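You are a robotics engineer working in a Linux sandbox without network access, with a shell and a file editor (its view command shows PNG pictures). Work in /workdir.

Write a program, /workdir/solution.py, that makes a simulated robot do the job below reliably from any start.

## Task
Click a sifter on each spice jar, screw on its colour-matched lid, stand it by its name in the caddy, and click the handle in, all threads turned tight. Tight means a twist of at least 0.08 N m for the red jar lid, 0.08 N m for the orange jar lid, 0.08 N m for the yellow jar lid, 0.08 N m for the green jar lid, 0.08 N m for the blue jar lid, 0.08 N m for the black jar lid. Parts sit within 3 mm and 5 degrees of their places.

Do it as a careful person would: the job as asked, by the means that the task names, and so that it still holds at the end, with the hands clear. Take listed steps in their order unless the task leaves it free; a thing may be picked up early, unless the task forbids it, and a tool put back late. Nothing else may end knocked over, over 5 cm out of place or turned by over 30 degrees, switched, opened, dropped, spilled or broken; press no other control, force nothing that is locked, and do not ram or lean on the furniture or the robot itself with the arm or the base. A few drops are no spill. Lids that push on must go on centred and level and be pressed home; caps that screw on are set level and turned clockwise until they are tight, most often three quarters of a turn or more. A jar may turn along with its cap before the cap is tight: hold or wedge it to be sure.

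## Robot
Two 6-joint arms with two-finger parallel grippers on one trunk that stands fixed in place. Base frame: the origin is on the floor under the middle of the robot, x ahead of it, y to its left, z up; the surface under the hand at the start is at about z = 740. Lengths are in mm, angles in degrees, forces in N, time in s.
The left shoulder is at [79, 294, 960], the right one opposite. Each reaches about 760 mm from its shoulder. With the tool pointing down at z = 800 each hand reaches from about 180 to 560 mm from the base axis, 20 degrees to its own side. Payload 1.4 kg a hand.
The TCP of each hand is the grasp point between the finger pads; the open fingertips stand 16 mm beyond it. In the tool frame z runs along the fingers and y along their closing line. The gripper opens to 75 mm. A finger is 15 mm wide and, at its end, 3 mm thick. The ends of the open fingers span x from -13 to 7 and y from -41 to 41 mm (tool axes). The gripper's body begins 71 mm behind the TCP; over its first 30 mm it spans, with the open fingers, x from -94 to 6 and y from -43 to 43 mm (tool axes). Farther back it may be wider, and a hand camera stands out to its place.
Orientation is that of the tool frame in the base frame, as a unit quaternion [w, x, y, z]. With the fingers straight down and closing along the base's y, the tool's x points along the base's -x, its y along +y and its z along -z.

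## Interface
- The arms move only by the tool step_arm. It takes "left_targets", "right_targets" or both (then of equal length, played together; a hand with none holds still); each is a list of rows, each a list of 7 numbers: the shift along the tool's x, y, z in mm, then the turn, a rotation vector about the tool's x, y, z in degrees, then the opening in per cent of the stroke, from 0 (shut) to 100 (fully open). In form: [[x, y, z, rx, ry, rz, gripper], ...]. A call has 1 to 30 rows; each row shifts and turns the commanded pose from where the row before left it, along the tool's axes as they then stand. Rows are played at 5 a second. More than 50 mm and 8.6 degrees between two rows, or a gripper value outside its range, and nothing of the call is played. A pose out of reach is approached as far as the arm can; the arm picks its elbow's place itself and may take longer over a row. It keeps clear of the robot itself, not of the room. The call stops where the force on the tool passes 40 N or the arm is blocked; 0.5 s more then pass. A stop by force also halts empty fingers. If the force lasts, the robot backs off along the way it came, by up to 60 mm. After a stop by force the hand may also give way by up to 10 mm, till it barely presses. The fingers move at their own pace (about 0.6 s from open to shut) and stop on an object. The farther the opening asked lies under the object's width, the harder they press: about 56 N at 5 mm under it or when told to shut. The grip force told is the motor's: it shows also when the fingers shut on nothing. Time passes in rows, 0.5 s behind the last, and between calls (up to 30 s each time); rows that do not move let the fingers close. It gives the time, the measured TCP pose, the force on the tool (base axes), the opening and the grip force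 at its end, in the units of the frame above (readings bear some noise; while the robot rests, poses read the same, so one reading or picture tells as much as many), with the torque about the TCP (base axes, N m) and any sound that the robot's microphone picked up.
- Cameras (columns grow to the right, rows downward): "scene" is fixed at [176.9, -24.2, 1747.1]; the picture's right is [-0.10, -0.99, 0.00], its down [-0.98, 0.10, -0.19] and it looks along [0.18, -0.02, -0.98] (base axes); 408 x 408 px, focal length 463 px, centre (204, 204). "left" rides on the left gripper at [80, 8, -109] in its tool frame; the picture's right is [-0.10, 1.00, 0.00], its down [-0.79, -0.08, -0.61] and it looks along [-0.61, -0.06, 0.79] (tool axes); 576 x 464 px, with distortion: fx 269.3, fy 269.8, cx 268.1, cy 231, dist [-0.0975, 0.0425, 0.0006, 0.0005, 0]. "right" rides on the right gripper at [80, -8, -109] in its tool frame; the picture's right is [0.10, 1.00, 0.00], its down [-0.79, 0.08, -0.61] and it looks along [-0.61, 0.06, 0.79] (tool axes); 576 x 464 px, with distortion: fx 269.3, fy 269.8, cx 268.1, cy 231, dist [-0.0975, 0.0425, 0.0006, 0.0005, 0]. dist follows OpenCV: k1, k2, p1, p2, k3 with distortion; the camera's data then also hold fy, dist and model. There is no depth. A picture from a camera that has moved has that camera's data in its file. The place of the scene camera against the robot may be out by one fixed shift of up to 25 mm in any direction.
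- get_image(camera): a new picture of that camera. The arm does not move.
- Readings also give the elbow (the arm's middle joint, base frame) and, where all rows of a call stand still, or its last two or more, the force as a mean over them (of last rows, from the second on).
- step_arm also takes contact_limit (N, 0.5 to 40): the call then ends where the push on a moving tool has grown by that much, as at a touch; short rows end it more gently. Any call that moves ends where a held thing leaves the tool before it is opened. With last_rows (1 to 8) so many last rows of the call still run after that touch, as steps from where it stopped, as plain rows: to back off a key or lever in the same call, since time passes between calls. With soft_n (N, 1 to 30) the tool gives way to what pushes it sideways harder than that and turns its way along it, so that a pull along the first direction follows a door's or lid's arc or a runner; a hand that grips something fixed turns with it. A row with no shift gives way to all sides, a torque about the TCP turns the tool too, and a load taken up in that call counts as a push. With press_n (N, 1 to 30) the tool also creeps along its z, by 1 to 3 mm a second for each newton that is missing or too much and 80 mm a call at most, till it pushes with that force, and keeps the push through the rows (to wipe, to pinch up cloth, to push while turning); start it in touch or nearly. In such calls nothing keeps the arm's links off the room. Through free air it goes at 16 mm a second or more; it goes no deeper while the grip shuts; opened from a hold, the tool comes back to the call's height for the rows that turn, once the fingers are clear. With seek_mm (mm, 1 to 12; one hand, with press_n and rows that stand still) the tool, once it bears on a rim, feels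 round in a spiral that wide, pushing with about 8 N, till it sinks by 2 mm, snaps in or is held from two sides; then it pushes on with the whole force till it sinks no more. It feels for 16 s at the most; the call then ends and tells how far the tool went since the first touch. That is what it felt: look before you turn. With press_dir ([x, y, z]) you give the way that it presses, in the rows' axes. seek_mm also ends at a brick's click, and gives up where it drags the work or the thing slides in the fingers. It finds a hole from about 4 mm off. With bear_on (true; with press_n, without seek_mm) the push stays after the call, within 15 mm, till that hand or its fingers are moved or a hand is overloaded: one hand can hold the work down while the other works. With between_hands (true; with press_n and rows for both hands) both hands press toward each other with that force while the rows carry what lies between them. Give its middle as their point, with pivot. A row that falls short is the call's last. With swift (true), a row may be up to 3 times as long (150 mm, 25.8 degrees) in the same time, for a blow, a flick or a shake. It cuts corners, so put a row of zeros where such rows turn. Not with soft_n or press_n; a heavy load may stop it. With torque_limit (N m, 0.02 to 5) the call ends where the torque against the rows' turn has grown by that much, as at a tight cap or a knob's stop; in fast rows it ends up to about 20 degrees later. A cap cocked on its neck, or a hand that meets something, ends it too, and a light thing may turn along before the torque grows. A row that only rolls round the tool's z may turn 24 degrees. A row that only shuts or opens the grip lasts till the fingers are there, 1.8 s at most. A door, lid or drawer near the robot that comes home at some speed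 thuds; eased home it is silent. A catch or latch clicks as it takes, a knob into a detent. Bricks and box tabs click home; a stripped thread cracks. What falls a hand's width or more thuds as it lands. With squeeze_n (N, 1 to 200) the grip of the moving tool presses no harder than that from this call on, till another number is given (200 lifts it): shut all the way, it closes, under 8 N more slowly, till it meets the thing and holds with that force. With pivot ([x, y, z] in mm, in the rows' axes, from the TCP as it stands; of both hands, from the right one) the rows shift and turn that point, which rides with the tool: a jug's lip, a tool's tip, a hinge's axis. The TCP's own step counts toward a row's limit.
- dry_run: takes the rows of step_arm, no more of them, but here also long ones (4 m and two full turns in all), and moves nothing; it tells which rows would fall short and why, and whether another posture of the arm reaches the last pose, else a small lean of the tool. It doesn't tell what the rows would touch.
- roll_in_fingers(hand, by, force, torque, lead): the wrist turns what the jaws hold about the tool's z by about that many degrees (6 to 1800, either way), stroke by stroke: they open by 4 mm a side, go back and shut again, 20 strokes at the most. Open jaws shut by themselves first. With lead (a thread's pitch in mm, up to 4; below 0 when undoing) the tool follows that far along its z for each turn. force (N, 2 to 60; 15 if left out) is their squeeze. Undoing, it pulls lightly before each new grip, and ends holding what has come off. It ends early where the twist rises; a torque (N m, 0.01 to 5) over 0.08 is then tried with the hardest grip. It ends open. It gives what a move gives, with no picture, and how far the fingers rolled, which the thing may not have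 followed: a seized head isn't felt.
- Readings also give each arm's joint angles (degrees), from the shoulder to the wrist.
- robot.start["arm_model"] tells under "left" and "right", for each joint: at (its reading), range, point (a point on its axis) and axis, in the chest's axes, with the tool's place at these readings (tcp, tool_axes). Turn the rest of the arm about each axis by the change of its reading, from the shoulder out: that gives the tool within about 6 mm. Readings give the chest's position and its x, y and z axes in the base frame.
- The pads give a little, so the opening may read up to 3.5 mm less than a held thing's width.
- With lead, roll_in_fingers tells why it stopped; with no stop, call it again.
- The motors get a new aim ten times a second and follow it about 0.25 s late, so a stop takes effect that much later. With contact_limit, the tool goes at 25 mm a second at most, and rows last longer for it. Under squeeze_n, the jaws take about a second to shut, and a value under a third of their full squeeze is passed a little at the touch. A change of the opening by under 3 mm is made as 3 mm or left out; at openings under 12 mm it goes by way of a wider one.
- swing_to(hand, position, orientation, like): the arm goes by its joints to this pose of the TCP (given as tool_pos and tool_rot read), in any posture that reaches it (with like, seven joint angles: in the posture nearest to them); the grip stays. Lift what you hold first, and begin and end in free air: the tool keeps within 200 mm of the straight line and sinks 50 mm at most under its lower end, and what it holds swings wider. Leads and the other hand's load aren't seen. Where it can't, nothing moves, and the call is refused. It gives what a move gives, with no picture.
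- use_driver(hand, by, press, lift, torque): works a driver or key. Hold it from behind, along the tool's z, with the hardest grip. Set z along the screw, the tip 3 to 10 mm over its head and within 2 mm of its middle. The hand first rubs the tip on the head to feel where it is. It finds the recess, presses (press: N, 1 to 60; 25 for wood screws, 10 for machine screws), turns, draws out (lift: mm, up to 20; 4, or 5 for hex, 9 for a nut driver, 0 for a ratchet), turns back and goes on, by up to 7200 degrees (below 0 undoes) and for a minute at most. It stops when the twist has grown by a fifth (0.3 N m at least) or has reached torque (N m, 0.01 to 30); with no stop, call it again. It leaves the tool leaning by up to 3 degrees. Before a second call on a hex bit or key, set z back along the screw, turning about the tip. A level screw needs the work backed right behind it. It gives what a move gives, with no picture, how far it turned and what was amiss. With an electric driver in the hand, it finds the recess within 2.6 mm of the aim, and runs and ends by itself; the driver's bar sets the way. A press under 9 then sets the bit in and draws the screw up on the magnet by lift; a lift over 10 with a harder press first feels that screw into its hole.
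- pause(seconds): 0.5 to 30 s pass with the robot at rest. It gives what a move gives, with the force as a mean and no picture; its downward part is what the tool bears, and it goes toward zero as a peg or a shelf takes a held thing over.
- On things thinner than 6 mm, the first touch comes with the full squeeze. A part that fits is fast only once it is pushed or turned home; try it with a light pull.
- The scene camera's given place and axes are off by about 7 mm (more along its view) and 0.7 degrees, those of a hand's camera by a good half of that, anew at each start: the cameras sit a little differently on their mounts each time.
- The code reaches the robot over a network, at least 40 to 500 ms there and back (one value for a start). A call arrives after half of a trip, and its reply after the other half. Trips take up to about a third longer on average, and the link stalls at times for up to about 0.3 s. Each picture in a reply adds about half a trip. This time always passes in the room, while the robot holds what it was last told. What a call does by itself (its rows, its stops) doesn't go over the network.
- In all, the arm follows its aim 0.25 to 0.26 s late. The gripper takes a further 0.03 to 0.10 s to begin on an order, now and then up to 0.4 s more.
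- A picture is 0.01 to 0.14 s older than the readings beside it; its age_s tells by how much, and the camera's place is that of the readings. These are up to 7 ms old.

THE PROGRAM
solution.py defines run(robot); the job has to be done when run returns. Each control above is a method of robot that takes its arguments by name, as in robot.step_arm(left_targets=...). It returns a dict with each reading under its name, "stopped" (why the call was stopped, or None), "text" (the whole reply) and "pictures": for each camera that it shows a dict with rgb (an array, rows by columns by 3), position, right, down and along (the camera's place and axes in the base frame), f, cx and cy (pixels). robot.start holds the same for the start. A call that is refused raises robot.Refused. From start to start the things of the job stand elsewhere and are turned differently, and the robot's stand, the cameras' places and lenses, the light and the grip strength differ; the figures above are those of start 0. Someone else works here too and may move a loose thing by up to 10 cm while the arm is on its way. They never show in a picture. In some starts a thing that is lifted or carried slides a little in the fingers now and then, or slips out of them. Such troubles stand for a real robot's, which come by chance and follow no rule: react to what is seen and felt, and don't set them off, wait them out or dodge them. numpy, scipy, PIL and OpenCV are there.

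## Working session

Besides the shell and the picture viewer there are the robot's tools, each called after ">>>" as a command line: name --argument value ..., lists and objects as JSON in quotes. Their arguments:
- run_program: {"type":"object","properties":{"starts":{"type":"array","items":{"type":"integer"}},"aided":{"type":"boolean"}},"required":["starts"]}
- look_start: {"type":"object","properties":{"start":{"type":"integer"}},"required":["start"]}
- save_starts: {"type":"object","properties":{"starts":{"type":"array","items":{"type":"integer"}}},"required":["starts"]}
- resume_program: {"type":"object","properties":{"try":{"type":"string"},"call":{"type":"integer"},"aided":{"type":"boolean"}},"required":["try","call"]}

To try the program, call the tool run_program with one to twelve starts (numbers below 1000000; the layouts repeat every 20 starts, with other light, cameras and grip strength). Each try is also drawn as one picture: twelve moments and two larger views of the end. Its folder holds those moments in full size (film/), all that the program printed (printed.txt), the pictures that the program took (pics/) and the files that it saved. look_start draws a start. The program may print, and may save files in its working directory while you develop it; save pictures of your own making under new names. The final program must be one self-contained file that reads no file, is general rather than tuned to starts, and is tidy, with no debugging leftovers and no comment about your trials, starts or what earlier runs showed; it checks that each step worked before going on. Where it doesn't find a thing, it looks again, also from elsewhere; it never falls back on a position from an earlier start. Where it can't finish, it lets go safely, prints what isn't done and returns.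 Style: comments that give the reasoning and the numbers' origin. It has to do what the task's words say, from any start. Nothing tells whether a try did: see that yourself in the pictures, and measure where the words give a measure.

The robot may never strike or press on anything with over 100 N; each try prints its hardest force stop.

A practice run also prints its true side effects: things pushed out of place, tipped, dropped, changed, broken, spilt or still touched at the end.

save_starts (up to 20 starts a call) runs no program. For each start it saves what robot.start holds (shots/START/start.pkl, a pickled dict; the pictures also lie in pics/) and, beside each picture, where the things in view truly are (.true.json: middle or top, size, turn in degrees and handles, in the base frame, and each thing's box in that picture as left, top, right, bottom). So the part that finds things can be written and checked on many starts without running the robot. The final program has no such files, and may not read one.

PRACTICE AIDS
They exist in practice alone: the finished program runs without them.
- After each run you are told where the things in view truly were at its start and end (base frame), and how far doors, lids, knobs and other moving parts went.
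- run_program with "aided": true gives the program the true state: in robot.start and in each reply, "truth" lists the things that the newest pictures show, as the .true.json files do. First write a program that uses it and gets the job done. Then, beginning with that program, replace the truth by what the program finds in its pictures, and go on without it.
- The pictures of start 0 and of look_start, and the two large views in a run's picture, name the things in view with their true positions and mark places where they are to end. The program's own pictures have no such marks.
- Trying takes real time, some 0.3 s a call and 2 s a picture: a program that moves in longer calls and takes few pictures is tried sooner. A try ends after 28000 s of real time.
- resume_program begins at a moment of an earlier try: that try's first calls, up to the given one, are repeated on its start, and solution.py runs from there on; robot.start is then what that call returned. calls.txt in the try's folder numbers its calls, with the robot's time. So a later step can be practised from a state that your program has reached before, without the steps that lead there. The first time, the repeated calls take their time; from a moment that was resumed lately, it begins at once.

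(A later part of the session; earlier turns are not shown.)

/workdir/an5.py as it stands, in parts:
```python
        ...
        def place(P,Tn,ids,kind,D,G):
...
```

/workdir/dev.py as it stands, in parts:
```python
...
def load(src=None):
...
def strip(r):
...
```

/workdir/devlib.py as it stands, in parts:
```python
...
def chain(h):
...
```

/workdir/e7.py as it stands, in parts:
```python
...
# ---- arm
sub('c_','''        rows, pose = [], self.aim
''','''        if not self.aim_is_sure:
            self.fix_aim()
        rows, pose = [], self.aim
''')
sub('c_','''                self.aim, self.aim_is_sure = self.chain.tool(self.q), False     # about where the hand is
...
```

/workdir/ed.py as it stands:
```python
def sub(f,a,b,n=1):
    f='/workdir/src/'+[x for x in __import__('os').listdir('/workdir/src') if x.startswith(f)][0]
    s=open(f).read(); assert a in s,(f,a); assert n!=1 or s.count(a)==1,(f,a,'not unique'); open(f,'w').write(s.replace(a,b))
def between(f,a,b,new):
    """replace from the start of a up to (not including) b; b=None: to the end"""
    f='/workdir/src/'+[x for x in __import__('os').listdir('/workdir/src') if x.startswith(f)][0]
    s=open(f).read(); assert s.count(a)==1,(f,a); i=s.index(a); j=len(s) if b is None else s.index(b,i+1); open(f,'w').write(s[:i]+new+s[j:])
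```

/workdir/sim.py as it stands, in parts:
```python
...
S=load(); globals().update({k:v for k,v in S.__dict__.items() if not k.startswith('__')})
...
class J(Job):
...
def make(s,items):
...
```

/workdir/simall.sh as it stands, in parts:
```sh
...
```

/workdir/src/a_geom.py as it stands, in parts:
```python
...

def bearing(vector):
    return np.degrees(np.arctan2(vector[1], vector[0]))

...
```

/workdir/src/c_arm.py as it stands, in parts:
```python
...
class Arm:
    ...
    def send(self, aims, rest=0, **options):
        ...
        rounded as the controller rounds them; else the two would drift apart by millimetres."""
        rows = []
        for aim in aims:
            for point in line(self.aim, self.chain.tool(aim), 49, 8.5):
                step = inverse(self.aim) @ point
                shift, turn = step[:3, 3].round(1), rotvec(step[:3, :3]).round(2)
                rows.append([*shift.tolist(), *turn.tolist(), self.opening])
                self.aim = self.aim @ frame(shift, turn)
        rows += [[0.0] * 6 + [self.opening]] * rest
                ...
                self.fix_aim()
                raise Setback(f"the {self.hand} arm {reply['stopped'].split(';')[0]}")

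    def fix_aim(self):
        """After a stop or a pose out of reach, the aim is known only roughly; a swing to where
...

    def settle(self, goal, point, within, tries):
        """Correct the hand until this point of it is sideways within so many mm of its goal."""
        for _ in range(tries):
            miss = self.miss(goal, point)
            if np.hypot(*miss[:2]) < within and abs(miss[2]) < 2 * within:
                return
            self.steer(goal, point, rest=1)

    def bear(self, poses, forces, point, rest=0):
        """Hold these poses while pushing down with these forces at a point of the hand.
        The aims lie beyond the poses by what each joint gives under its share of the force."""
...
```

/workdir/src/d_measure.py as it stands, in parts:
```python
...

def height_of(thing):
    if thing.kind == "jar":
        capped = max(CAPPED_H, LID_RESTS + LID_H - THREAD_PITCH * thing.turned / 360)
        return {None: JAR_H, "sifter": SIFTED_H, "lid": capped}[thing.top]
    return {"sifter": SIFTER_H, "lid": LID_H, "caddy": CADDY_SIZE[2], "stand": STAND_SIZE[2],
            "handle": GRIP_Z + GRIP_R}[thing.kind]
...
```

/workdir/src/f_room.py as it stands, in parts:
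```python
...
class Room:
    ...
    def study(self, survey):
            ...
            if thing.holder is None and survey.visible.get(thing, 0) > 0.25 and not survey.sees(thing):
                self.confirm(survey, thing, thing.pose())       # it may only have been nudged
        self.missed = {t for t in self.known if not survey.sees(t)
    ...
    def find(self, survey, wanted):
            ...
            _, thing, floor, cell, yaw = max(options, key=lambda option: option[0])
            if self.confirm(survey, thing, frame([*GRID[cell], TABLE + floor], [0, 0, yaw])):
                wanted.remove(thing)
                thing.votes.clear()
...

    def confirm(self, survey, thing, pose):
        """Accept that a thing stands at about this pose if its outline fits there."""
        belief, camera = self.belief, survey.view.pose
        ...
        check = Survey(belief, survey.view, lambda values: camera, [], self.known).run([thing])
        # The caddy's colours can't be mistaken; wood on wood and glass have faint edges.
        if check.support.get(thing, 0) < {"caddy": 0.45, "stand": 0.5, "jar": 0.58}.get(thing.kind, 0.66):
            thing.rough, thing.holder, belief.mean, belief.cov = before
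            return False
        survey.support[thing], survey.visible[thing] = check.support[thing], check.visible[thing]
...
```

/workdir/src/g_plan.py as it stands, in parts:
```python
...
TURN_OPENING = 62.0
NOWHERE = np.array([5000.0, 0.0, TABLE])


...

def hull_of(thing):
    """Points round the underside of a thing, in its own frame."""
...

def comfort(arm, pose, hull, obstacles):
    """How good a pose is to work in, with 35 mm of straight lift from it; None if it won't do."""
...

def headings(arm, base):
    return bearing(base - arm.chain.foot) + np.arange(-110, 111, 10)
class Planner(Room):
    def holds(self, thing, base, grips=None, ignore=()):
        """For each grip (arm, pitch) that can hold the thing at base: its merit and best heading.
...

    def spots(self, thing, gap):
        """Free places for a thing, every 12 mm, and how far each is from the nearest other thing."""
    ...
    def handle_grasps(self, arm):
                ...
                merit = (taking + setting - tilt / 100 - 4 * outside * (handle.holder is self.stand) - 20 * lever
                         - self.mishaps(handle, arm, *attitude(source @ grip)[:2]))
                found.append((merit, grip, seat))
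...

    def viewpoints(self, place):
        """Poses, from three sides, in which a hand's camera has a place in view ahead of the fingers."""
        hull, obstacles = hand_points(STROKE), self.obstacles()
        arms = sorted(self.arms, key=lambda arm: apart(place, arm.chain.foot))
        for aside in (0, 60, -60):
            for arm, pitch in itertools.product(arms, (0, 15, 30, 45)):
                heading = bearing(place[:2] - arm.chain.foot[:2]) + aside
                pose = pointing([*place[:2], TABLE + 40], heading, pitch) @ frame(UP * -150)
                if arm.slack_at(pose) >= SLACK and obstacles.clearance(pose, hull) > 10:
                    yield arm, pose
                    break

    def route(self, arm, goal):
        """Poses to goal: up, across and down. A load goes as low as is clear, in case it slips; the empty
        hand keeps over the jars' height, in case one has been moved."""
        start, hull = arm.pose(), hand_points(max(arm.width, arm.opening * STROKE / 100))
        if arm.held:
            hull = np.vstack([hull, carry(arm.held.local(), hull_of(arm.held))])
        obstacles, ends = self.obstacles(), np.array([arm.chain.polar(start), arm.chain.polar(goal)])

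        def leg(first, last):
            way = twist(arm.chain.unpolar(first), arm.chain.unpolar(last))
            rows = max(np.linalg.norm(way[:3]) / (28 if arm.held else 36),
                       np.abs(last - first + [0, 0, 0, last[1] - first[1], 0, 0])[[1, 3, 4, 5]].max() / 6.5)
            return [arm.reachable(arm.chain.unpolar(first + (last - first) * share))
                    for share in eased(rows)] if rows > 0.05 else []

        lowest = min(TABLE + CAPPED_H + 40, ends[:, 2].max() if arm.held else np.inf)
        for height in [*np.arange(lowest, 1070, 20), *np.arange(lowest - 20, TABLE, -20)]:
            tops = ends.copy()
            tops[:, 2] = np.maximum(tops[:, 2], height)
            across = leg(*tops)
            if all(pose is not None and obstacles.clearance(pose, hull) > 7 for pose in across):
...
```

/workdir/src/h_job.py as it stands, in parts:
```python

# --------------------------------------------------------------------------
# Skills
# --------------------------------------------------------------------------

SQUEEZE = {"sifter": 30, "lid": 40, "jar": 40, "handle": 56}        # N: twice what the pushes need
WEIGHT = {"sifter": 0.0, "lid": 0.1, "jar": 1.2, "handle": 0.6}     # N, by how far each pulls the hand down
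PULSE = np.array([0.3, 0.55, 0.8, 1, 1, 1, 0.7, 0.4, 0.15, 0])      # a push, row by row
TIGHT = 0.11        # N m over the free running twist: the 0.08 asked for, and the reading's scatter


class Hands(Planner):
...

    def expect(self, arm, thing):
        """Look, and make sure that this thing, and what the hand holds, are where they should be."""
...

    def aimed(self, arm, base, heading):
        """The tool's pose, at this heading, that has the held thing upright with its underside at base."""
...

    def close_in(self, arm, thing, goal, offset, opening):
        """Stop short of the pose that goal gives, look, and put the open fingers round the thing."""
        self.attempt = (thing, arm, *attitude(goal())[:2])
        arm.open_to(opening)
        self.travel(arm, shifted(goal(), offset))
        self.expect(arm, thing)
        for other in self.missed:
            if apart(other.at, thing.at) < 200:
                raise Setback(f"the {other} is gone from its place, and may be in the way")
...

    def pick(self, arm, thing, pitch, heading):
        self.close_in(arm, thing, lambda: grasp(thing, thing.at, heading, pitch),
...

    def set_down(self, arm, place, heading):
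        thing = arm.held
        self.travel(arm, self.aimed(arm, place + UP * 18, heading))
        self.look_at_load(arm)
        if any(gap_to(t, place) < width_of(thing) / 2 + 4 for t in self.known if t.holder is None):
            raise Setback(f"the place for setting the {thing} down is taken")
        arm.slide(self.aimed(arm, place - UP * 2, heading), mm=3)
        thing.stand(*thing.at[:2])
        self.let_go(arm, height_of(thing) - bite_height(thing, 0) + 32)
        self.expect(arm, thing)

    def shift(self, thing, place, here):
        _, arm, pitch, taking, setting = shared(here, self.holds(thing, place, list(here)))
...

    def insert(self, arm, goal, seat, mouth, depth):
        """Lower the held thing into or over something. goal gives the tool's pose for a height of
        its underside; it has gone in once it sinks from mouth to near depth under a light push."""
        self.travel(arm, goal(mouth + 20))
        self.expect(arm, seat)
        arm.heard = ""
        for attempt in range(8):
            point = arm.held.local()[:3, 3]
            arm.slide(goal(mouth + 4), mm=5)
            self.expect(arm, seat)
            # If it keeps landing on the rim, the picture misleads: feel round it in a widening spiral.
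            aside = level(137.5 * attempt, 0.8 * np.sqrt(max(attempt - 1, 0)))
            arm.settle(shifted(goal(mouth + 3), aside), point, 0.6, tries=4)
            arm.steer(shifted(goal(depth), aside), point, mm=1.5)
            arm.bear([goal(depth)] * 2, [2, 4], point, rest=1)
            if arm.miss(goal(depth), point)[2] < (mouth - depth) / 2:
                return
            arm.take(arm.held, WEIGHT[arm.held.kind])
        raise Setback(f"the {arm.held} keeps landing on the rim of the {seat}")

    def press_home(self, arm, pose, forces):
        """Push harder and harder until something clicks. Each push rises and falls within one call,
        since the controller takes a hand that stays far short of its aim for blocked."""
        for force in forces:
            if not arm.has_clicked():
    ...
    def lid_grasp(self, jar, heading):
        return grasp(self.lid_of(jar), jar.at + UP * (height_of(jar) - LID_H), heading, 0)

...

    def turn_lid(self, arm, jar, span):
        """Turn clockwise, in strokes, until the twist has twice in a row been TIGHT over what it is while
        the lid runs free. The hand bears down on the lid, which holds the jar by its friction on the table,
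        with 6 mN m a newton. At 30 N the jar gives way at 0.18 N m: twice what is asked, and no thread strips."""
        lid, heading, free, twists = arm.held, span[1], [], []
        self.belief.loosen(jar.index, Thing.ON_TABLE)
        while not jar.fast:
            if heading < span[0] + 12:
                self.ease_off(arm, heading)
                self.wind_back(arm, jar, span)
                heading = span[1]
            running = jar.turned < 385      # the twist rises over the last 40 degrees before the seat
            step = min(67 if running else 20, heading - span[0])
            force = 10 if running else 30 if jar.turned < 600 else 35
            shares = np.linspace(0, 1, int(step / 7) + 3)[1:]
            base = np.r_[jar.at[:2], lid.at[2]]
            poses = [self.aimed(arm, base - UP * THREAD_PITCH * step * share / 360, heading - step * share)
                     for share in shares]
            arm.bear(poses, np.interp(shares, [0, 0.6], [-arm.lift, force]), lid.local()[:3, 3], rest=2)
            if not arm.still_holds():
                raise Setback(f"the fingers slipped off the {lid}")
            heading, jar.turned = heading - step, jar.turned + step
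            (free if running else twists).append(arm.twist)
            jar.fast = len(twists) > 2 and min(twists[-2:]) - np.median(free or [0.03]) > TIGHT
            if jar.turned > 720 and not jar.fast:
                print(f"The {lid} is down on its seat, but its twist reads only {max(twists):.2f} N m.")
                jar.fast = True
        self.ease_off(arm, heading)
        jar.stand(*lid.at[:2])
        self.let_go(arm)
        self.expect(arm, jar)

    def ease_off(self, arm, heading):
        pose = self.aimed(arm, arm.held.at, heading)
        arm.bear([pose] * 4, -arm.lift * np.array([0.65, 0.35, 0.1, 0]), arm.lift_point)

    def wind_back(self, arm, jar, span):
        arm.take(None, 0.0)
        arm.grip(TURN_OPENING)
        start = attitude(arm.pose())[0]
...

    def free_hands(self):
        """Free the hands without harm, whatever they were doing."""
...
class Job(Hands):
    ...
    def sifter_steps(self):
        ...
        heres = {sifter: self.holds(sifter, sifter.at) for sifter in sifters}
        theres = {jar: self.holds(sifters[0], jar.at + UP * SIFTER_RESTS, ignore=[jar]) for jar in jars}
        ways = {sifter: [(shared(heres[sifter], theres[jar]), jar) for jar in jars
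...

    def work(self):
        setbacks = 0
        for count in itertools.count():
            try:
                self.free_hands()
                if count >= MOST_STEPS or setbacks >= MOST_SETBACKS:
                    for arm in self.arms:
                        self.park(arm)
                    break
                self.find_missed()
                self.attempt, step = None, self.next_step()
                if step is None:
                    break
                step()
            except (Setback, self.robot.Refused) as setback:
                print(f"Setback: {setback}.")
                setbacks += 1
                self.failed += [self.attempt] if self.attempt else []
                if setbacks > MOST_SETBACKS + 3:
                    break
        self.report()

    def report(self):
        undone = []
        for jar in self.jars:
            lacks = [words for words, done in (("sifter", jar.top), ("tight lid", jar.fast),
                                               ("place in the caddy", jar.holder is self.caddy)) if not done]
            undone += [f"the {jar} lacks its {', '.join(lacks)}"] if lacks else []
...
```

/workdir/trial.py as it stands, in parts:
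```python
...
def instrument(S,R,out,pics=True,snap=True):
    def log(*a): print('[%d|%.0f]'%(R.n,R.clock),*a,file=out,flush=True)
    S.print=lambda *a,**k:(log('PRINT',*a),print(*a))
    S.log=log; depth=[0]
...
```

```bash
cd /workdir && cat > p2.py <<'E'
from ed import *
sub('f_','def confirm(self, survey, thing, pose):\n        """Accept that a thing stands at about this pose if its outline fits there."""',
 'def confirm(self, survey, thing, pose, least):\n        """Accept that a thing stands at about this pose if at least this share of its outline fits there."""')
sub('f_','''        # The caddy's colours can't be mistaken; wood on wood and glass have faint edges.
        if check.support.get(thing, 0) < {"caddy": 0.45, "stand": 0.5, "jar": 0.58}.get(thing.kind, 0.66):
''','''        if check.support.get(thing, 0) < least:
''')
sub('f_','self.confirm(survey, thing, thing.pose())       #','self.confirm(survey, thing, thing.pose(), 0.6)      #')
sub('f_','''            if self.confirm(survey, thing, frame([*GRID[cell], TABLE + floor], [0, 0, yaw])):
''','''            # The caddy's colours can't be mistaken; wood on wood and glass have faint edges.
            least = {"caddy": 0.3, "stand": 0.5, "jar": 0.58}.get(thing.kind, 0.66)
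            if self.confirm(survey, thing, frame([*GRID[cell], TABLE + floor], [0, 0, yaw]), least):
''')
# ---- planner
between('g_','def hull_of(thing)','def comfort','')
sub('g_','''NOWHERE = np.array([5000.0, 0.0, TABLE])
''','''CROSSING = TABLE + CAPPED_H + 25        # hand and load travel over the jars, in case one has been moved
NOWHERE = np.array([5000.0, 0.0, TABLE])

Attempt = collections.namedtuple("Attempt", "kind arm pose")
''')
between('g_','def comfort','def headings','''def comfort(arm, pose, hull, obstacles, robot_parts=None):
    """How good a pose is to work in, with 35 mm of straight lift from it; None if it won't do.
    For a hard push, give the robot's parts: the controller keeps even the aim clear of them."""
    free = min(arm.slack_at(pose), arm.slack_at(raised(pose, 35)))
    clear = obstacles.clearance(pose, hull) if free >= SLACK else -1
    if clear < 0 or robot_parts and robot_parts.distances(carry(arm.pushing_aim(pose, 30), hull)).min() < 5:
        return None
    return min(free, 14) / 14 + min(clear, 10) / 6 - abs(arm.chain.polar(pose)[3]) / 250


''')
between('g_','    def holds(self','    def spots','''    def holds(self, thing, base, grips=None, onto=None):
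        """For each grip (arm, pitch) that can hold the thing at base, or press it onto a jar there: its merit
        and best heading. A round thing may be taken at one heading and set down at another, but at one pitch."""
        obstacles, robot_parts = self.obstacles(thing, onto), onto and self.obstacles(*self.things)
        hull, found = hand_points(width_of(thing) + SPARE), {}
        for arm, pitch in itertools.product(self.arms, PITCHES) if grips is None else grips:
            if apart(base, arm.chain.foot) > 540 + 4 * max(pitch, 0):
                continue
            options = []
            for heading in headings(arm, base):
                pose = grasp(thing, base, heading, pitch)
                merit = comfort(arm, pose, hull, obstacles, robot_parts)
                if merit is not None:
                    options.append((merit - abs(pitch) / 90 - self.mishaps(thing, arm, pose), heading))
            if options:
                found[arm, pitch] = max(options)
        return found

    def mishaps(self, thing, arm, pose):
        """What has gone wrong in a pose speaks against it, and against those within 40 mm and degrees."""
        return sum(0.7 for failed in self.failed if (failed.kind, failed.arm) == (thing.kind, arm)
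                   and np.linalg.norm(twist(failed.pose, pose)) < 40)

    def turning_range(self, arm, jar, base):
        """The widest run of headings through which the upright hand can turn a lid on this jar.
        Where this arm's work has failed three times, the jar had better go elsewhere."""
        if sum(failed.arm is arm and apart(failed.pose, base) < 30 for failed in self.failed) >= 3:
            return None
        lid, hull = self.lid_of(jar), hand_points(TURN_OPENING)
        obstacles, robot_parts = self.obstacles(jar), self.obstacles(*self.things)
        best, run = [], []
        for heading in headings(arm, base)[1:-1]:
            pose = grasp(lid, base + UP * (CAPPED_H - LID_H), heading, 0)
            run = run + [heading] if comfort(arm, pose, hull, obstacles, robot_parts) is not None else []
            best = max(best, run, key=len)
        return (best[0], best[-1]) if len(best) > 12 else None

''')
sub('g_','- self.mishaps(handle, arm, *attitude(source @ grip)[:2]))','- self.mishaps(handle, arm, source @ grip) - self.mishaps(handle, arm, pose))')
between('g_','    def viewpoints','        def leg(first','''    def viewpoints(self, place):
        """Poses, from three sides, in which a hand's camera has a place in view ahead of the fingers."""
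        obstacles = self.obstacles()
        arms = sorted(self.arms, key=lambda arm: apart(place, arm.chain.foot))
        for aside in (0, 60, -60):
            for arm, pitch in itertools.product(arms, (0, 15, 30, 45)):
                heading = bearing(place[:2] - arm.chain.foot[:2]) + aside
                pose = self.lookout(arm, pointing([*place[:2], TABLE + 40], heading, pitch) @ frame(UP * -150))
                if arm.slack_at(pose) >= SLACK and obstacles.clearance(pose, hull_of(arm)) > 10:
                    yield arm, pose
                    break

    def lookout(self, arm, pose):
        """The pose drawn back along the fingers till all is over the jars' height, and moved out till the
        plate hides nothing below it; the pose itself if that takes under 20 mm or can't be done."""
        hull, obstacles = hull_of(arm), self.obstacles()
        back = max(CROSSING + 5 - carry(pose, hull)[:, 2].min(), 0) / -pose[2, 2]
        view, below = pose @ frame(UP * -back), np.array([pose[0, 3] - 20, pose[1, 3], TABLE])
        while behind_plate((view @ arm.camera_mount)[:3, 3], below) and view[0, 3] < 290:
            view = shifted(view, [10, 0, 0])
        for rise in range(0, 100, 20) if np.linalg.norm(twist(pose, view)) > 20 else ():
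            higher = arm.reachable(raised(view, rise))
            if higher is not None and obstacles.clearance(higher, hull) > 7:
                return higher
        return pose

    def route(self, arm, goal):
        """Poses to goal: up, across and down; lower than CROSSING only where the arm can't go so high."""
        start, hull, obstacles = arm.pose(), hull_of(arm), self.obstacles()
        ends = np.array([arm.chain.polar(start), arm.chain.polar(goal)])

''')
sub('g_','''        lowest = min(TABLE + CAPPED_H + 40, ends[:, 2].max() if arm.held else np.inf)
''','''        lowest = CROSSING - min((hull @ pose[2, :3]).min() for pose in (start, goal))
''')
# ---- skills
sub('h_','''SQUEEZE = {"sifter": 30, "lid": 40, "jar": 40, "handle": 56}        # N: twice what the pushes need
''','''SQUEEZE = {"sifter": 45, "lid": 56, "jar": 56, "handle": 56}        # N; the pads pass on 0.8 of it as a push
''')
sub('h_','''TIGHT = 0.11        # N m over the free running twist: the 0.08 asked for, and the reading's scatter
''','''TIGHT = 0.09        # N m over the free running twist; 0.08 are asked for
''')
between('h_','    def expect(self','    def aimed','''    def expect(self, arm, thing, may_be_hidden=False):
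        """Look, and make sure that this thing, and what the hand holds, are where they should be."""
        before = thing.at
        survey = self.look_at_load(arm) if arm.held else self.look(arm)
        if arm.held and not survey.sees(arm.held):
            raise Setback(f"the {arm.held} doesn't lie in the fingers as it should")
        if thing in self.missed or not (may_be_hidden or survey.sees(thing)):
            self.missed.add(thing)
            raise Setback(f"the {thing} isn't to be seen in its place")
        if apart(thing.at, before) > 12:
            raise Setback(f"the {thing} has been moved")

    def approach(self, arm, thing, goal, offset):
        """Stop at offset from the pose that goal gives, with a look before the way down: the thing
        that the hand is going to, or one near it, may have been moved in the meantime."""
        self.attempt = Attempt((arm.held or thing).kind, arm, goal())
        hover = shifted(goal(), offset)
        lookout = self.lookout(arm, hover)
        self.travel(arm, lookout)
        self.expect(arm, thing)
        self.check_room(arm, thing, goal())
        if lookout is not hover:
            self.travel(arm, shifted(goal(), offset))
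            self.expect(arm, thing, may_be_hidden=True)
            self.check_room(arm, thing, goal())

    def check_room(self, arm, thing, pose):
        for other in self.missed:
            if apart(other.at, pose) < 200:
                raise Setback(f"the {other} is gone from its place, and may be in the way")
        if self.obstacles(thing).clearance(pose, hand_points(max(arm.width, arm.opening * STROKE / 100))) < -4:
            raise Setback(f"something is in the way of the {arm.hand} hand")

''')
between('h_','    def close_in(self','    def pick','''    def close_in(self, arm, thing, goal, offset, opening):
        """Put the open fingers round a thing, in the pose that goal gives."""
        arm.open_to(opening)
        self.approach(arm, thing, goal, offset)
        arm.slide(goal(), mm=9)
        arm.settle(goal(), BITE, 1.0, tries=2)

''')
between('h_','    def set_down(self','    def shift','''    def set_down(self, arm, place, heading):
        thing = arm.held
        self.approach(arm, thing, lambda: self.aimed(arm, place, heading), UP * 18)
        if any(gap_to(t, place) < width_of(thing) / 2 + 4 for t in self.known if t.holder is None):
            raise Setback(f"the place for setting the {thing} down is taken")
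        arm.slide(self.aimed(arm, place - UP * 2, heading), mm=3)
        thing.stand(*thing.at[:2])
        self.let_go(arm, height_of(thing) - bite_height(thing, 0) + 32)
        self.expect(arm, thing, may_be_hidden=True)

''')
between('h_','    def insert(self','    def press_home','''    def insert(self, arm, goal, seat, mouth, depth):
        """Lower the held thing into or over something. goal gives the tool's pose for a height of
        its underside; it has gone in once it sinks from mouth to depth under a light push."""
        push, within = (4.0, 2.0) if seat.kind == "jar" else (8.0, 3.0)     # N and mm; the rim is 7 mm up or more
        self.approach(arm, seat, lambda: goal(depth), UP * (mouth + 20 - depth))
        arm.heard = ""
        for attempt in range(8):
            point = arm.held.local()[:3, 3]
            arm.slide(goal(mouth + 4), mm=5)
            self.expect(arm, seat, may_be_hidden=True)
            # If it keeps landing on the rim, the picture misleads: feel round it in a widening spiral.
            aside = level(137.5 * attempt, 0.8 * np.sqrt(max(attempt - 1, 0)))
            if arm.settle(shifted(goal(mouth + 3), aside), point, 0.6, tries=4) > 2.5:
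                continue
            arm.steer(shifted(goal(depth), aside), point, mm=1.5)
            if arm.miss(goal(depth), point)[2] < mouth - depth - 2 * (seat.kind != "jar") * push / 2:
                arm.bear([goal(depth)] * 2, [push / 2, push], point, rest=1)
                if arm.miss(goal(depth), point)[2] < within + attempt / 5:
                    return
                arm.take(arm.held, WEIGHT[arm.held.kind])
            self.belief.loosen(seat.index, Thing.ON_TABLE * 0.7)        # the touch may have shifted it
        raise Setback(f"the {arm.held} keeps landing on the rim of the {seat}")

''')
sub('h_','''            if arm.miss(goal(depth), point)[2] < mouth - depth - 2 * (seat.kind != "jar") * push / 2:
''','''            if arm.miss(goal(depth), point)[2] < max(mouth - depth - 7, 7):
''')
between('c_','    def settle(self','    def bear','''    def settle(self, goal, point, within, tries):
        """Correct the hand until this point of it is sideways within so many mm of its goal;
        returns what is left."""
        for tried in itertools.count():
            miss = self.miss(goal, point)
            if tried == tries or np.hypot(*miss[:2]) < within and abs(miss[2]) < 2 * within:
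                return np.hypot(*miss[:2])
            self.steer(goal, point, rest=1)

''')
between('h_','    def turn_lid(self','    def ease_off','''    def turn_lid(self, arm, jar, span):
        """Turn clockwise, in strokes, until the lid is on its seat and the twist has twice in a row been TIGHT
        over what it is while the lid runs free. The hand bears down on the lid, which holds the jar by its friction
        on the table, with 4 to 7 mN m a newton: at 26 N, the jar turns along only once the lid is tight, and
        before its thread can strip."""
        lid, heading, free, twists = arm.held, span[1], [], []
        self.belief.loosen(jar.index, Thing.ON_TABLE)
        # The controller takes a hand that stays 115 mm short of its aim for blocked.
        hardest = 95 * 30 / np.linalg.norm(twist(arm.pose(), arm.pushing_aim(arm.pose(), 30))[:3])
        while not jar.fast:
            if heading < span[0] + 12:
                self.ease_off(arm, heading)
                self.wind_back(arm, jar, span)
                heading = span[1]
            running = jar.turned < 385      # the twist rises over the last 40 degrees before the seat
            step = min(67 if running else 20, heading - span[0])
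            force = 10 if running else min(26 if jar.turned < 560 else 31, hardest)
            shares = np.linspace(0, 1, int(step / 7) + 3)[1:]
            poses = [self.aimed(arm, jar.at + UP * lid_height(jar.turned + turn), heading - turn)
                     for turn in step * shares]
            arm.bear(poses, np.interp(shares, [0, 0.6], [-arm.lift, force]), lid.local()[:3, 3], rest=2)
            if not arm.still_holds():
                raise Setback(f"the fingers slipped off the {lid}")
            heading, jar.turned = heading - step, jar.turned + step
            (free if running else twists).append(arm.twist)
            if running and apart(lid.at, jar.at) > 7:
                raise Setback(f"the {jar} leans under the hand")
            if not running and apart(lid.at, jar.at) > 4:       # a jar that turns along also wanders
                jar.stand(*lid.at[:2])
            jar.fast = jar.turned > 450 and len(twists) > 1 and min(twists[-2:]) - np.median(free or [0.03]) > TIGHT
            if jar.turned > 720 and not jar.fast:
                print(f"The {lid} is down on its seat, but its twist reads only {max(twists):.2f} N m.")
                jar.fast = True
        self.ease_off(arm, heading)
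        jar.stand(*lid.at[:2])
        self.let_go(arm)
        self.expect(arm, jar)

''')
sub('d_','''        capped = max(CAPPED_H, LID_RESTS + LID_H - THREAD_PITCH * thing.turned / 360)
        return {None: JAR_H, "sifter": SIFTED_H, "lid": capped}[thing.top]
''','''        return {None: JAR_H, "sifter": SIFTED_H, "lid": lid_height(thing.turned) + LID_H}[thing.top]
''')
sub('d_','def height_of(thing):','''def lid_height(turned):
    return max(CAPPED_H - LID_H, LID_RESTS - THREAD_PITCH * turned / 360)


def height_of(thing):''')
sub('h_','jar.at + UP * (height_of(jar) - LID_H)','jar.at + UP * lid_height(jar.turned)',2)
sub('h_','self.holds(sifters[0], jar.at + UP * SIFTER_RESTS, ignore=[jar])','self.holds(sifters[0], jar.at + UP * SIFTER_RESTS, onto=jar)')
between('h_','    def free_hands(self','\n\n# ------','''    def carries(self, arm):
        return arm.held in self.things and arm.held.holder is arm

    def unclasp(self):
        """Open the hands that have lost their load, or that hold something fixed."""
        for arm in self.arms:
            if self.carries(arm):
                if arm.still_holds():
                    arm.take(arm.held, WEIGHT[arm.held.kind])
                    continue
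                arm.held.stand(*arm.held.at[:2])        # it has fallen: look for it below the hand
                self.missed.add(arm.held)
            if arm.held or arm.opening == 0:
                self.let_go(arm)
''')
sub('h_','''        thing = arm.held
        arm.take(thing, WEIGHT[thing.kind])
        if thing is self.handle:''','''        thing = arm.held
        if thing is self.handle:''')
between('h_','    def work(self','    def report','''    def work(self):
        setbacks = 0
        for count in itertools.count():
            try:
                self.attempt = None
                self.unclasp()
                self.find_missed()
                for arm in self.arms:
                    if arm.held:
                        self.put_back(arm)
                if count >= MOST_STEPS or setbacks >= MOST_SETBACKS:
                    for arm in self.arms:
                        self.park(arm)
                    break
                step = self.next_step()
                if step is None:
                    break
                step()
            except (Setback, self.robot.Refused) as setback:
                print(f"Setback: {setback}.")
                setbacks += 1
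                self.failed += [self.attempt] if self.attempt else []
                if setbacks > MOST_SETBACKS + 3:
                    break
        self.report()

''')
E
python p2.py && python - <<'E'
import dev; S=dev.load(); print('ok')
E
grep -n "hull_of\|ignore" src/*.py; sed -n '/def find_missed/,/def keen/p' src/h_job.py
```

```text
ok
src/d_measure.py:140:    with np.errstate(divide="ignore", invalid="ignore"):
src/f_room.py:39:def hull_of(arm):
src/g_plan.py:221:                if arm.slack_at(pose) >= SLACK and obstacles.clearance(pose, hull_of(arm)) > 10:
src/g_plan.py:228:        hull, obstacles = hull_of(arm), self.obstacles()
src/g_plan.py:241:        start, hull, obstacles = arm.pose(), hull_of(arm), self.obstacles()
    def find_missed(self):
        """Look for what isn't in its place: from above, then from close by and from several sides."""
        if self.missed:
            self.overview()
        for thing in [t for t in self.things if t in self.missed]:
            for arm, pose in self.viewpoints(thing.at) if thing in self.missed else ():
                if thing in self.missed:
                    self.travel(arm, pose)
                    self.look(arm)
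            if thing in self.missed:
                print(f"The {thing} can't be found.")
                self.missed.discard(thing)
                if thing is not self.handle:    # that is tall: keep clear of where it may still be
                    thing.rough = thing.holder = None

    def keen(self, arm):
```

```bash
cd /workdir && cat > p3.py <<'E'
from ed import *
sub('c_','''        rows = []
        for aim in aims:
            for point in line(self.aim, self.chain.tool(aim), 49, 8.5):
                step = inverse(self.aim) @ point
''','''        rows, pose = [], self.aim
        for aim in aims:
            for point in line(pose, self.chain.tool(aim), 49, 8.5):
                step = inverse(pose) @ point
''')
sub('c_','self.aim = self.aim @ frame(shift, turn)','pose = pose @ frame(shift, turn)')
sub('c_','''.split(';')[0]}")
''','''.split(';')[0]}")
        self.aim = pose
''')
sub('h_','''                arm.held.stand(*arm.held.at[:2])        # it has fallen: look for it below the hand
                self.missed.add(arm.held)
''','''                self.note_fall(arm.held)
''')
sub('h_','''    def unclasp(self):''','''    def note_fall(self, thing):
        """Look for a fallen thing below the hand; the handle may have dropped back into its holes."""
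        if thing is self.handle:
            holder = min(self.stand, self.caddy, key=lambda holder: apart(holder.at, thing.at))
            thing.put(frame(UP * (STAND_FLOOR if holder is self.stand else HANDLE_RESTS)), LOOSE_IN_STAND, holder)
        else:
            thing.stand(*thing.at[:2])
        self.missed.add(thing)

    def unclasp(self):''')
sub('h_','''                if thing is not self.handle:    # that is tall: keep clear of where it may still be
                    thing.rough = thing.holder = None
''','''                # The handle is tall: keep clear of where it may still be.
                thing.put(thing.pose() if thing is self.handle else None, np.zeros(6))
''')
E
python p3.py; python - <<'E'
s=open('/workdir/trial.py').read()
s=s.replace("S.print=lambda *a,**k:(log('PRINT',*a),print(*a))","said=set()\n    def pr(*a):\n        log('PRINT',*a)\n        if a not in said and (len(said)<8 or 'Setback' not in a[0]): print(*a); said.add(a)\n    S.print=pr")
open('/workdir/trial.py','w').write(s)
E
time bash simall.sh 330
```

```text
The job is done.
0 23s robot 727s pics 136 DONE   Rredj0>(348,-276) Rgrej10>(300,-360) Rblaj20>(492,-324) Rs-12 Rs10 Rs0 Rs0 Rs0 Rs0 Ryell0/200 Lgrel0>(300,12) Lblul0>(336,-72) Rblal-12>(252,-108) Rgrel0/200 Rblul0/200 Rblal0/200 Lredl0>(300,12) Loral28>(312,-84) Rredl0/200 Roral0/200 Lyelj28 Roraj28 Rredj20 Rbluj20 Rblaj28 Rgrej10 HANDLE left t
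The job is done.
1 30s robot 726s pics 135 DONE   Rblaj20>(372,-228) Rgrej28>(324,-312) Rredj50>(276,-192) Rs0 Rs0 Rs0 Rs0 Rs20 Rs0 Ryell0/200 Lgrel0>(300,12) Lblul0>(288,-84) Lblal0>(372,-48) Lredl0>(288,108) Loral28>(372,24) Rblul0/200 Roral0/200 Rgrel0/200 Rblal0/200 Rredl0/180 Lblaj45 Ryelj40 Rbluj45 Roraj35 Rgrej40 Lredj20 HANDLE left tilt 
The job is done.
2 24s robot 704s pics 131 DONE   Rredj40>(348,-276) Rgrej45>(264,-228) Rs0 Rs0 Rs-12 Rs20 Rs0 Rs10 Ryell0/200 Lgrel0>(300,12) Lblul0>(348,-84) Lblal0>(252,-72) Lredl0>(288,108) Loral0>(348,-24) Rblal0/200 Rblul0/200 Roral0/200 Rgrel0/180 Rredl0/200 Rblaj28 Lbluj28 Lgrej28 Ryelj10 Roraj20 Rredj28 HANDLE left tilt 24 az -96
The job is done.
3 28s robot 657s pics 121 DONE   Rredj10>(276,-276) Rbluj20>(348,120) Rgrej28>(516,-276) Rs-12 Rs-12 Rs-12 Rs0 Rs10 Ls0 Lblul0/200 Lredl0>(312,-36) Loral10>(300,-132) Rredl0/200 Roral0/200 Rgrel0/200 Ryell0/200 Rblal0/200 Rgrej28 Rbluj28 Rblaj0 Rredj20 Roraj0 Ryelj0 HANDLE left tilt 29 az -120
The job is done.
4 26s robot 680s pics 129 DONE   Rbluj10>(324,-396) Rredj28>(480,-300) Rgrej28>(276,-312) Rblaj50>(264,-48) Rs-12 Rs20 Rs10 Rs0 Rs0 Rs0 Ryell0/200 Rgrel0/200 Rblal0/140 Rblul35>(324,-132) Rblul0/200 Lredl10>(324,-132) Loral0>(312,36) Rredl0/200 Roral0/200 Rgrej28 Rbluj20 Rblaj0 Rredj20 Roraj0 Ryelj0 HANDLE left tilt 54 az -96
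The job is done.
5 24s robot 697s pics 137 DONE   Rblaj0>(312,-384) Roraj0>(276,-216) Rs0 Rs0 Rs0 Rs20 Rs0 Rs20 Lgrel20>(360,-36) Lblul45>(312,-120) Lblal20>(336,24) Lredl40>(432,24) Loral50>(300,-48) Lyell0>(384,84) Rblal0/200 Rgrel0/200 Rblul0/200 Roral0/180 Rredl0/200 Ryell0/200 Rgrej28 Rredj28 Rbluj20 Roraj10 Rblaj0 Ryelj0 HANDLE right tilt 
The job is done.
6 26s robot 702s pics 137 DONE   Rredj10>(300,-324) Rgrej20>(480,-156) Rs-12 Rs0 Rs0 Rs-12 Rs0 Rs0 Lgrel0>(288,24) Lblul28>(288,-120) Lblal0>(264,-48) Lredl35>(288,-204) Loral10>(300,96) Ryell20>(264,-372) Rgrel0/200 Rblal0/200 Rblul0/200 Roral0/200 Rredl0/200 Ryell0/200 Rredj28 Rgrej20 Roraj20 Rbluj10 Ryelj10 Rblaj0 HANDLE left
The job is done.
7 18s robot 676s pics 127 DONE   Rredj20>(456,-348) Rblaj28>(360,-372) Rs-12 Rs-12 Rs40 Rs-12 Rs0 Rs0 Rgrel0/200 Rblal0/200 Lblul0>(336,-12) Lredl20>(288,-96) Roral40>(300,-480) Rblul0/200 Rredl0/200 Roral0/200 Lyell-12>(300,12) Ryell0/200 Rredj35 Rgrej20 Roraj20 Rbluj10 Ryelj10 Rblaj0 HANDLE left tilt 48 az -64
The job is done.
8 14s robot 645s pics 122 DONE   Rredj20>(348,-432) Rgrej35>(288,-348) Rs0 Rs0 Rs0 Rs0 Rs0 Rs0 Ryell0/200 Rblal0/200 Rgrel0/200 Lblul0>(360,-36) Lredl0>(288,24) Loral20>(312,-120) Rblul0/200 Rredl0/200 Roral0/200 Rblaj35 Ryelj28 Rbluj28 Roraj28 Rgrej20 Rredj0 HANDLE left tilt 59 az -55
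The job is done.
9 24s robot 711s pics 135 DONE   Rblaj10>(312,-312) Rbluj10>(456,-192) Rgrej10>(300,-120) Rredj40>(372,240) Rs0 Rs20 Rs10 Rs0 Rs0 Ls0 Lredl0/200 Lgrel0>(324,0) Lblul0>(252,60) Rblal28>(324,-228) Rblul0/200 Rblal0/200 Rgrel0/180 Ryell0/200 Loral28>(324,0) Roral0/200 Rblaj35 Lbluj45 Lgrej28 Ryelj20 Roraj28 Lredj0 HANDLE left tilt 
The job is done.
10 25s robot 707s pics 136 DONE   Rredj0>(336,-360) Rblaj20>(480,-288) Rgrej35>(444,-168) Rs0 Rs0 Rs0 Rs0 Rs0 Rs0 Ryell0/200 Lgrel0>(324,0) Lblul10>(336,-96) Lblal20>(288,-180) Lredl0>(276,84) Loral0>(252,-60) Rgrel0/200 Rblul0/200 Rblal0/200 Rredl0/200 Roral0/200 Rblaj35 Rbluj35 Ryelj28 Rgrej28 Roraj28 Rredj0 HANDLE left tilt 5
The job is done.
11 35s robot 696s pics 132 DONE   Rredj20>(312,156) Rgrej20>(456,-204) Rs0 Rs-12 Rs-12 Rs-12 Rs10 Ls0 Lredl0/200 Lgrel0>(288,-24) Lblul28>(288,-120) Lblal0>(288,60) Loral10>(252,-72) Lyell35>(300,-216) Rgrel0/200 Roral0/200 Rblul0/200 Ryell0/200 Rblal0/200 Rgrej28 Lredj20 Rbluj20 Roraj20 Rblaj10 Ryelj10 HANDLE left tilt 18 az -5
The job is done.
12 24s robot 674s pics 127 DONE   Rredj20>(288,-276) Rgrej28>(276,-372) Rs0 Rs0 Rs20 Rs0 Rs0 Rs10 Ryell0/200 Rgrel0/180 Lblul0>(300,12) Lblal0>(300,-84) Lredl28>(324,-180) Loral0>(288,108) Rblul0/200 Rblal0/200 Rredl0/200 Roral0/200 Rgrej20 Rbluj20 Rblaj20 Rredj10 Roraj0 Ryelj0 HANDLE left tilt 36 az -104
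The job is done.
13 27s robot 723s pics 136 DONE   Rblaj20>(360,-204) Rredj50>(396,192) Rgrej45>(336,-300) Rs0 Rs0 Rs0 Rs0 Rs20 Ls10 Lredl0/200 Lgrel0>(324,0) Lblul10>(324,-96) Lblal20>(408,-84) Loral10>(408,0) Lyell0>(324,96) Rgrel0/200 Rblul0/200 Rblal0/200 Roral0/200 Ryell0/200 Rbluj45 Lgrej50 Rblaj35 Roraj28 Lredj28 Ryelj28 HANDLE left tilt 
The job is done.
14 32s robot 725s pics 135 DONE   Rblaj20>(312,84) Rgrej28>(468,-300) Rredj45>(288,-300) Rs10 Rs0 Rs0 Rs20 Rs0 Ls10 Lblal0/190 Lgrel0>(360,-36) Lblul20>(312,-120) Lredl0>(276,0) Loral20>(396,-108) Lyell28>(288,-204) Rgrel0/200 Rblul0/200 Ryell0/200 Roral0/200 Rredl0/200 Lyelj50 Lblaj45 Roraj35 Lbluj50 Rredj20 Rgrej35 HANDLE left
The job is done.
15 26s robot 703s pics 131 DONE   Rredj10>(300,-240) Rblaj28>(276,-336) Rgrej50>(384,132) Rs0 Rs0 Rs20 Rs0 Rs0 Ls0 Lgrel0/200 Lblul0>(312,0) Lblal0>(264,-84) Lredl0>(288,84) Loral20>(372,-48) Rblul0/200 Rblal0/190 Rredl0/200 Roral0/200 Ryell0/200 Ryelj40 Lblaj50 Roraj28 Rbluj35 Rredj20 Lgrej10 HANDLE left tilt 48 az -160
The job is done.
16 31s robot 737s pics 141 DONE   Rblaj20>(420,-240) Rredj20>(324,-216) Rgrej35>(516,-240) Rs-12 Rs-12 Rs-12 Rs10 Rs0 Rs10 Lgrel0>(288,24) Lblul0>(288,120) Lblal-12>(348,-60) Lredl20>(252,-36) Loral0>(324,72) Ryell28>(288,-264) Rgrel0/200 Rredl0/200 Rblal0/200 Rblul0/200 Roral0/200 Ryell0/200 Rblaj20 Rbluj28 Rgrej40 Ryelj10 Rora
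The job is done.
17 26s robot 671s pics 127 DONE   Rgrej20>(336,-240) Rredj28>(348,24) Rs0 Rs0 Rs0 Rs-12 Rs0 Rs20 Rgrel0/200 Lblul10>(324,-84) Lredl0/200 Lblal20>(288,-168) Loral28>(252,48) Ryell20>(396,-120) Rblul0/200 Rblal0/200 Ryell0/200 Roral0/200 Rblaj40 Ryelj28 Rbluj35 Roraj28 Lredj10 Rgrej28 HANDLE left tilt 36 az -55
The job is done.
18 31s robot 708s pics 135 DONE   Rredj20>(384,-180) Rblaj28>(264,144) Rgrej45>(276,-312) Rs0 Rs0 Rs-12 Rs0 Rs0 Ls0 Lblal0/160 Lgrel0>(324,0) Lblul10>(300,-96) Lredl0>(276,60) Loral0>(360,84) Lyell20>(264,-204) Rgrel0/200 Rblul0/200 Ryell0/200 Roral0/200 Rredl0/200 Rbluj35 Rblaj28 Lgrej50 Roraj20 Ryelj28 Rredj35 HANDLE left tilt
The job is done.
19 25s robot 700s pics 131 DONE   Rgrej10>(348,-288) Rredj20>(324,-384) Rblaj50>(384,-24) Rs0 Rs0 Rs0 Rs0 Rs0 Rs0 Ryell0/200 Lgrel0>(288,24) Lblal0/200 Lblul40>(312,-132) Lredl0>(288,-60) Loral35>(288,-216) Rgrel0/200 Rblul0/200 Roral0/200 Rredl0/200 Rgrej35 Rbluj28 Rblaj20 Rredj20 Roraj0 Ryelj0 HANDLE left tilt 42 az -96
real	4m43.000s
user	7m52.798s
sys	0m0.291s
```

```bash
cd /workdir; cat t6.py | head -30; (OMP_NUM_THREADS=1 python t6.py 20 21 22 23 24 25 > /tmp/a1.txt 2>&1 & OMP_NUM_THREADS=1 python t6.py 26 27 28 29 30 31 > /tmp/a2.txt 2>&1; wait); cat /tmp/a1.txt /tmp/a2.txt | cut -c1-200; cat solution.py
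```

```text
"""finder on start pictures of many starts: ghosts and wrong colours"""
from fd import *
L=pickle.load(open('layouts.pkl','rb'))
for s in map(int,sys.argv[1:]):
    st=pickle.load(open(f'shots/{s}/start.pkl','rb')); F=Fake(st,st['pictures']['scene']); room=Room(F); sv=room.look_from_above()
    e=errors(room,truth(s)); m=np.nanmedian(e,0); lay=L[s%20]; bad=[]
    for t in room.known:
        if t.kind=='handle': continue
        d=[(np.linalg.norm(t.at[:2]-m-p),k,c,y) for k,c,p,y in lay if k!='handle']; d,k,c,y=min(d,key=lambda x:x[0])
        if d>8 or k!=t.kind or c!=t.colour or (k=='caddy' and abs(wrapped(y-bearing(t.pose()[:3,0])))>4): bad.append('%s@%s~%s %s %.0f sup%.2f'%(t,(t.at[:2]-m).round(),c,k,d,sv.support[t]))
    ch=Chart(sv.view); js=[j for j in room.jars if j in room.known]; sc={j:ch.scores(j)[0] for j in room.jars}; mg=[]
    for j in js:
        near=np.linalg.norm(GRID-j.at[:2],axis=-1)<6; v={o:sc[o][near].max() for o in room.jars}; o=max((o for o in v if o is not j),key=v.get); mg.append((round(float(v[j]-v[o]),2),j.colour,o.colour))
    print(s,'tab',ch.table.round(),'unk',[str(t)[:9] for t in room.things if t not in room.known and t.kind!='sifter'],len([t for t in room.sifters if t in room.known]),'minmargin',min(mg) if mg else '','BAD' if bad else '',bad or '',flush=True)
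Traceback (most recent call last):
  File "/workdir/t6.py", line 11, in <module>
    ch=Chart(sv.view); js=[j for j in room.jars if j in room.known]; sc={j:ch.scores(j)[0] for j in room.jars}; mg=[]
                                                                           ~~~~~~~~~^^^
TypeError: Chart.scores() missing 2 required positional arguments: 'floor' and 'filled'
Traceback (most recent call last):
  File "/workdir/t6.py", line 11, in <module>
    ch=Chart(sv.view); js=[j for j in room.jars if j in room.known]; sc={j:ch.scores(j)[0] for j in room.jars}; mg=[]
                                                                           ~~~~~~~~~^^^
TypeError: Chart.scores() missing 2 required positional arguments: 'floor' and 'filled'
import sys; sys.path.insert(0,'/workdir')
import trial
def run(robot): trial.run(robot)
```

```bash
cd /workdir && sed -i 's/ch.scores(j)\[0\]/ch.scores(j,0.0,[])[0]/' t6.py && (OMP_NUM_THREADS=1 python t6.py 20 21 22 23 24 25 > /tmp/a1.txt 2>&1 & cat > t14.py <<'E'
from sim import *
import sim
del J.turn_lid
ob=Arm.bear
def bear2(a,poses,forces,point,rest=0):
    ob(a,poses,forces,point,rest); a.twist=.03 if forces[-1]<20 else .2; 
    if forces[-1]>20 and len(forces)<9: print('F',round(forces[-1],1),end=' ')
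Arm.bear=bear2
j=make(3,L[3]); j.work(); print(j.log)
E
OMP_NUM_THREADS=1 python t14.py > /tmp/a2.txt 2>&1; wait); cat /tmp/a1.txt /tmp/a2.txt | cut -c1-400; python -m pyflakes --version 2>/dev/null
```

```text
20 tab [144. 124.  93.] unk ['caddy', 'yellow ja', 'orange li'] 6 minmargin (0.21, 'orange', 'red')  
21 tab [151. 133. 105.] unk ['red lid'] 6 minmargin (0.15, 'orange', 'red') BAD ['stand@[669. 238.]~None stand 19 sup0.81', 'black jar@[ 593. -276.]~black jar 9 sup0.93', 'orange jar@[ 437. -304.]~orange jar 9 sup0.95', 'blue lid@[510. 251.]~blue lid 9 sup0.70', 'black lid@[339. 277.]~black lid 10 sup1.00', 'orange lid@[585. 265.]~orange lid 9 sup0.98']
22 tab [147. 125.  92.] unk [] 3 minmargin (0.07, 'orange', 'red') BAD ['black lid@[356. 287.]~red lid 70 sup0.92']
23 tab [144. 123.  94.] unk ['blue jar', 'yellow ja', 'black lid', 'red lid'] 5 minmargin (0.07, 'orange', 'red') BAD ['green jar@[ 624. -239.]~green jar 9 sup0.93']
24 tab [178. 152. 110.] unk [] 6 minmargin (0.1, 'orange', 'red')  
25 tab [140. 110.  86.] unk ['orange ja'] 2 minmargin (0.18, 'red', 'orange') BAD ['green jar@[ 498. -317.]~green jar 10 sup0.93', 'blue jar@[ 331. -301.]~blue jar 11 sup0.74', 'black jar@[ 227. -226.]~orange jar 10 sup0.66', 'red jar@[ 395. -341.]~red jar 11 sup0.93']
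F 26.0 F 26.0 F 26.0 F 26.0 F 26.0 F 26.0 F 26.0 F 26.0 F 26.0 F 25.7 F 25.7 F 25.7 F 26.0 F 26.0 F 26.0 F 26.0 F 26.0 F 26.0 The job is done.
 Rredj10>(276,-276) Rbluj20>(348,120) Rgrej28>(516,-276) Rs-12 Rs-12 Rs-12 Rs0 Rs10 Ls0 Lblul0 Lredl0>(312,-36) Loral10>(300,-132) Rredl0 Roral0 Rgrel0 Ryell0 Rblal0 Rgrej28 Rbluj28 Rblaj0 Rredj20 Roraj0 Ryelj0 HANDLE left tilt 29 az -120
```

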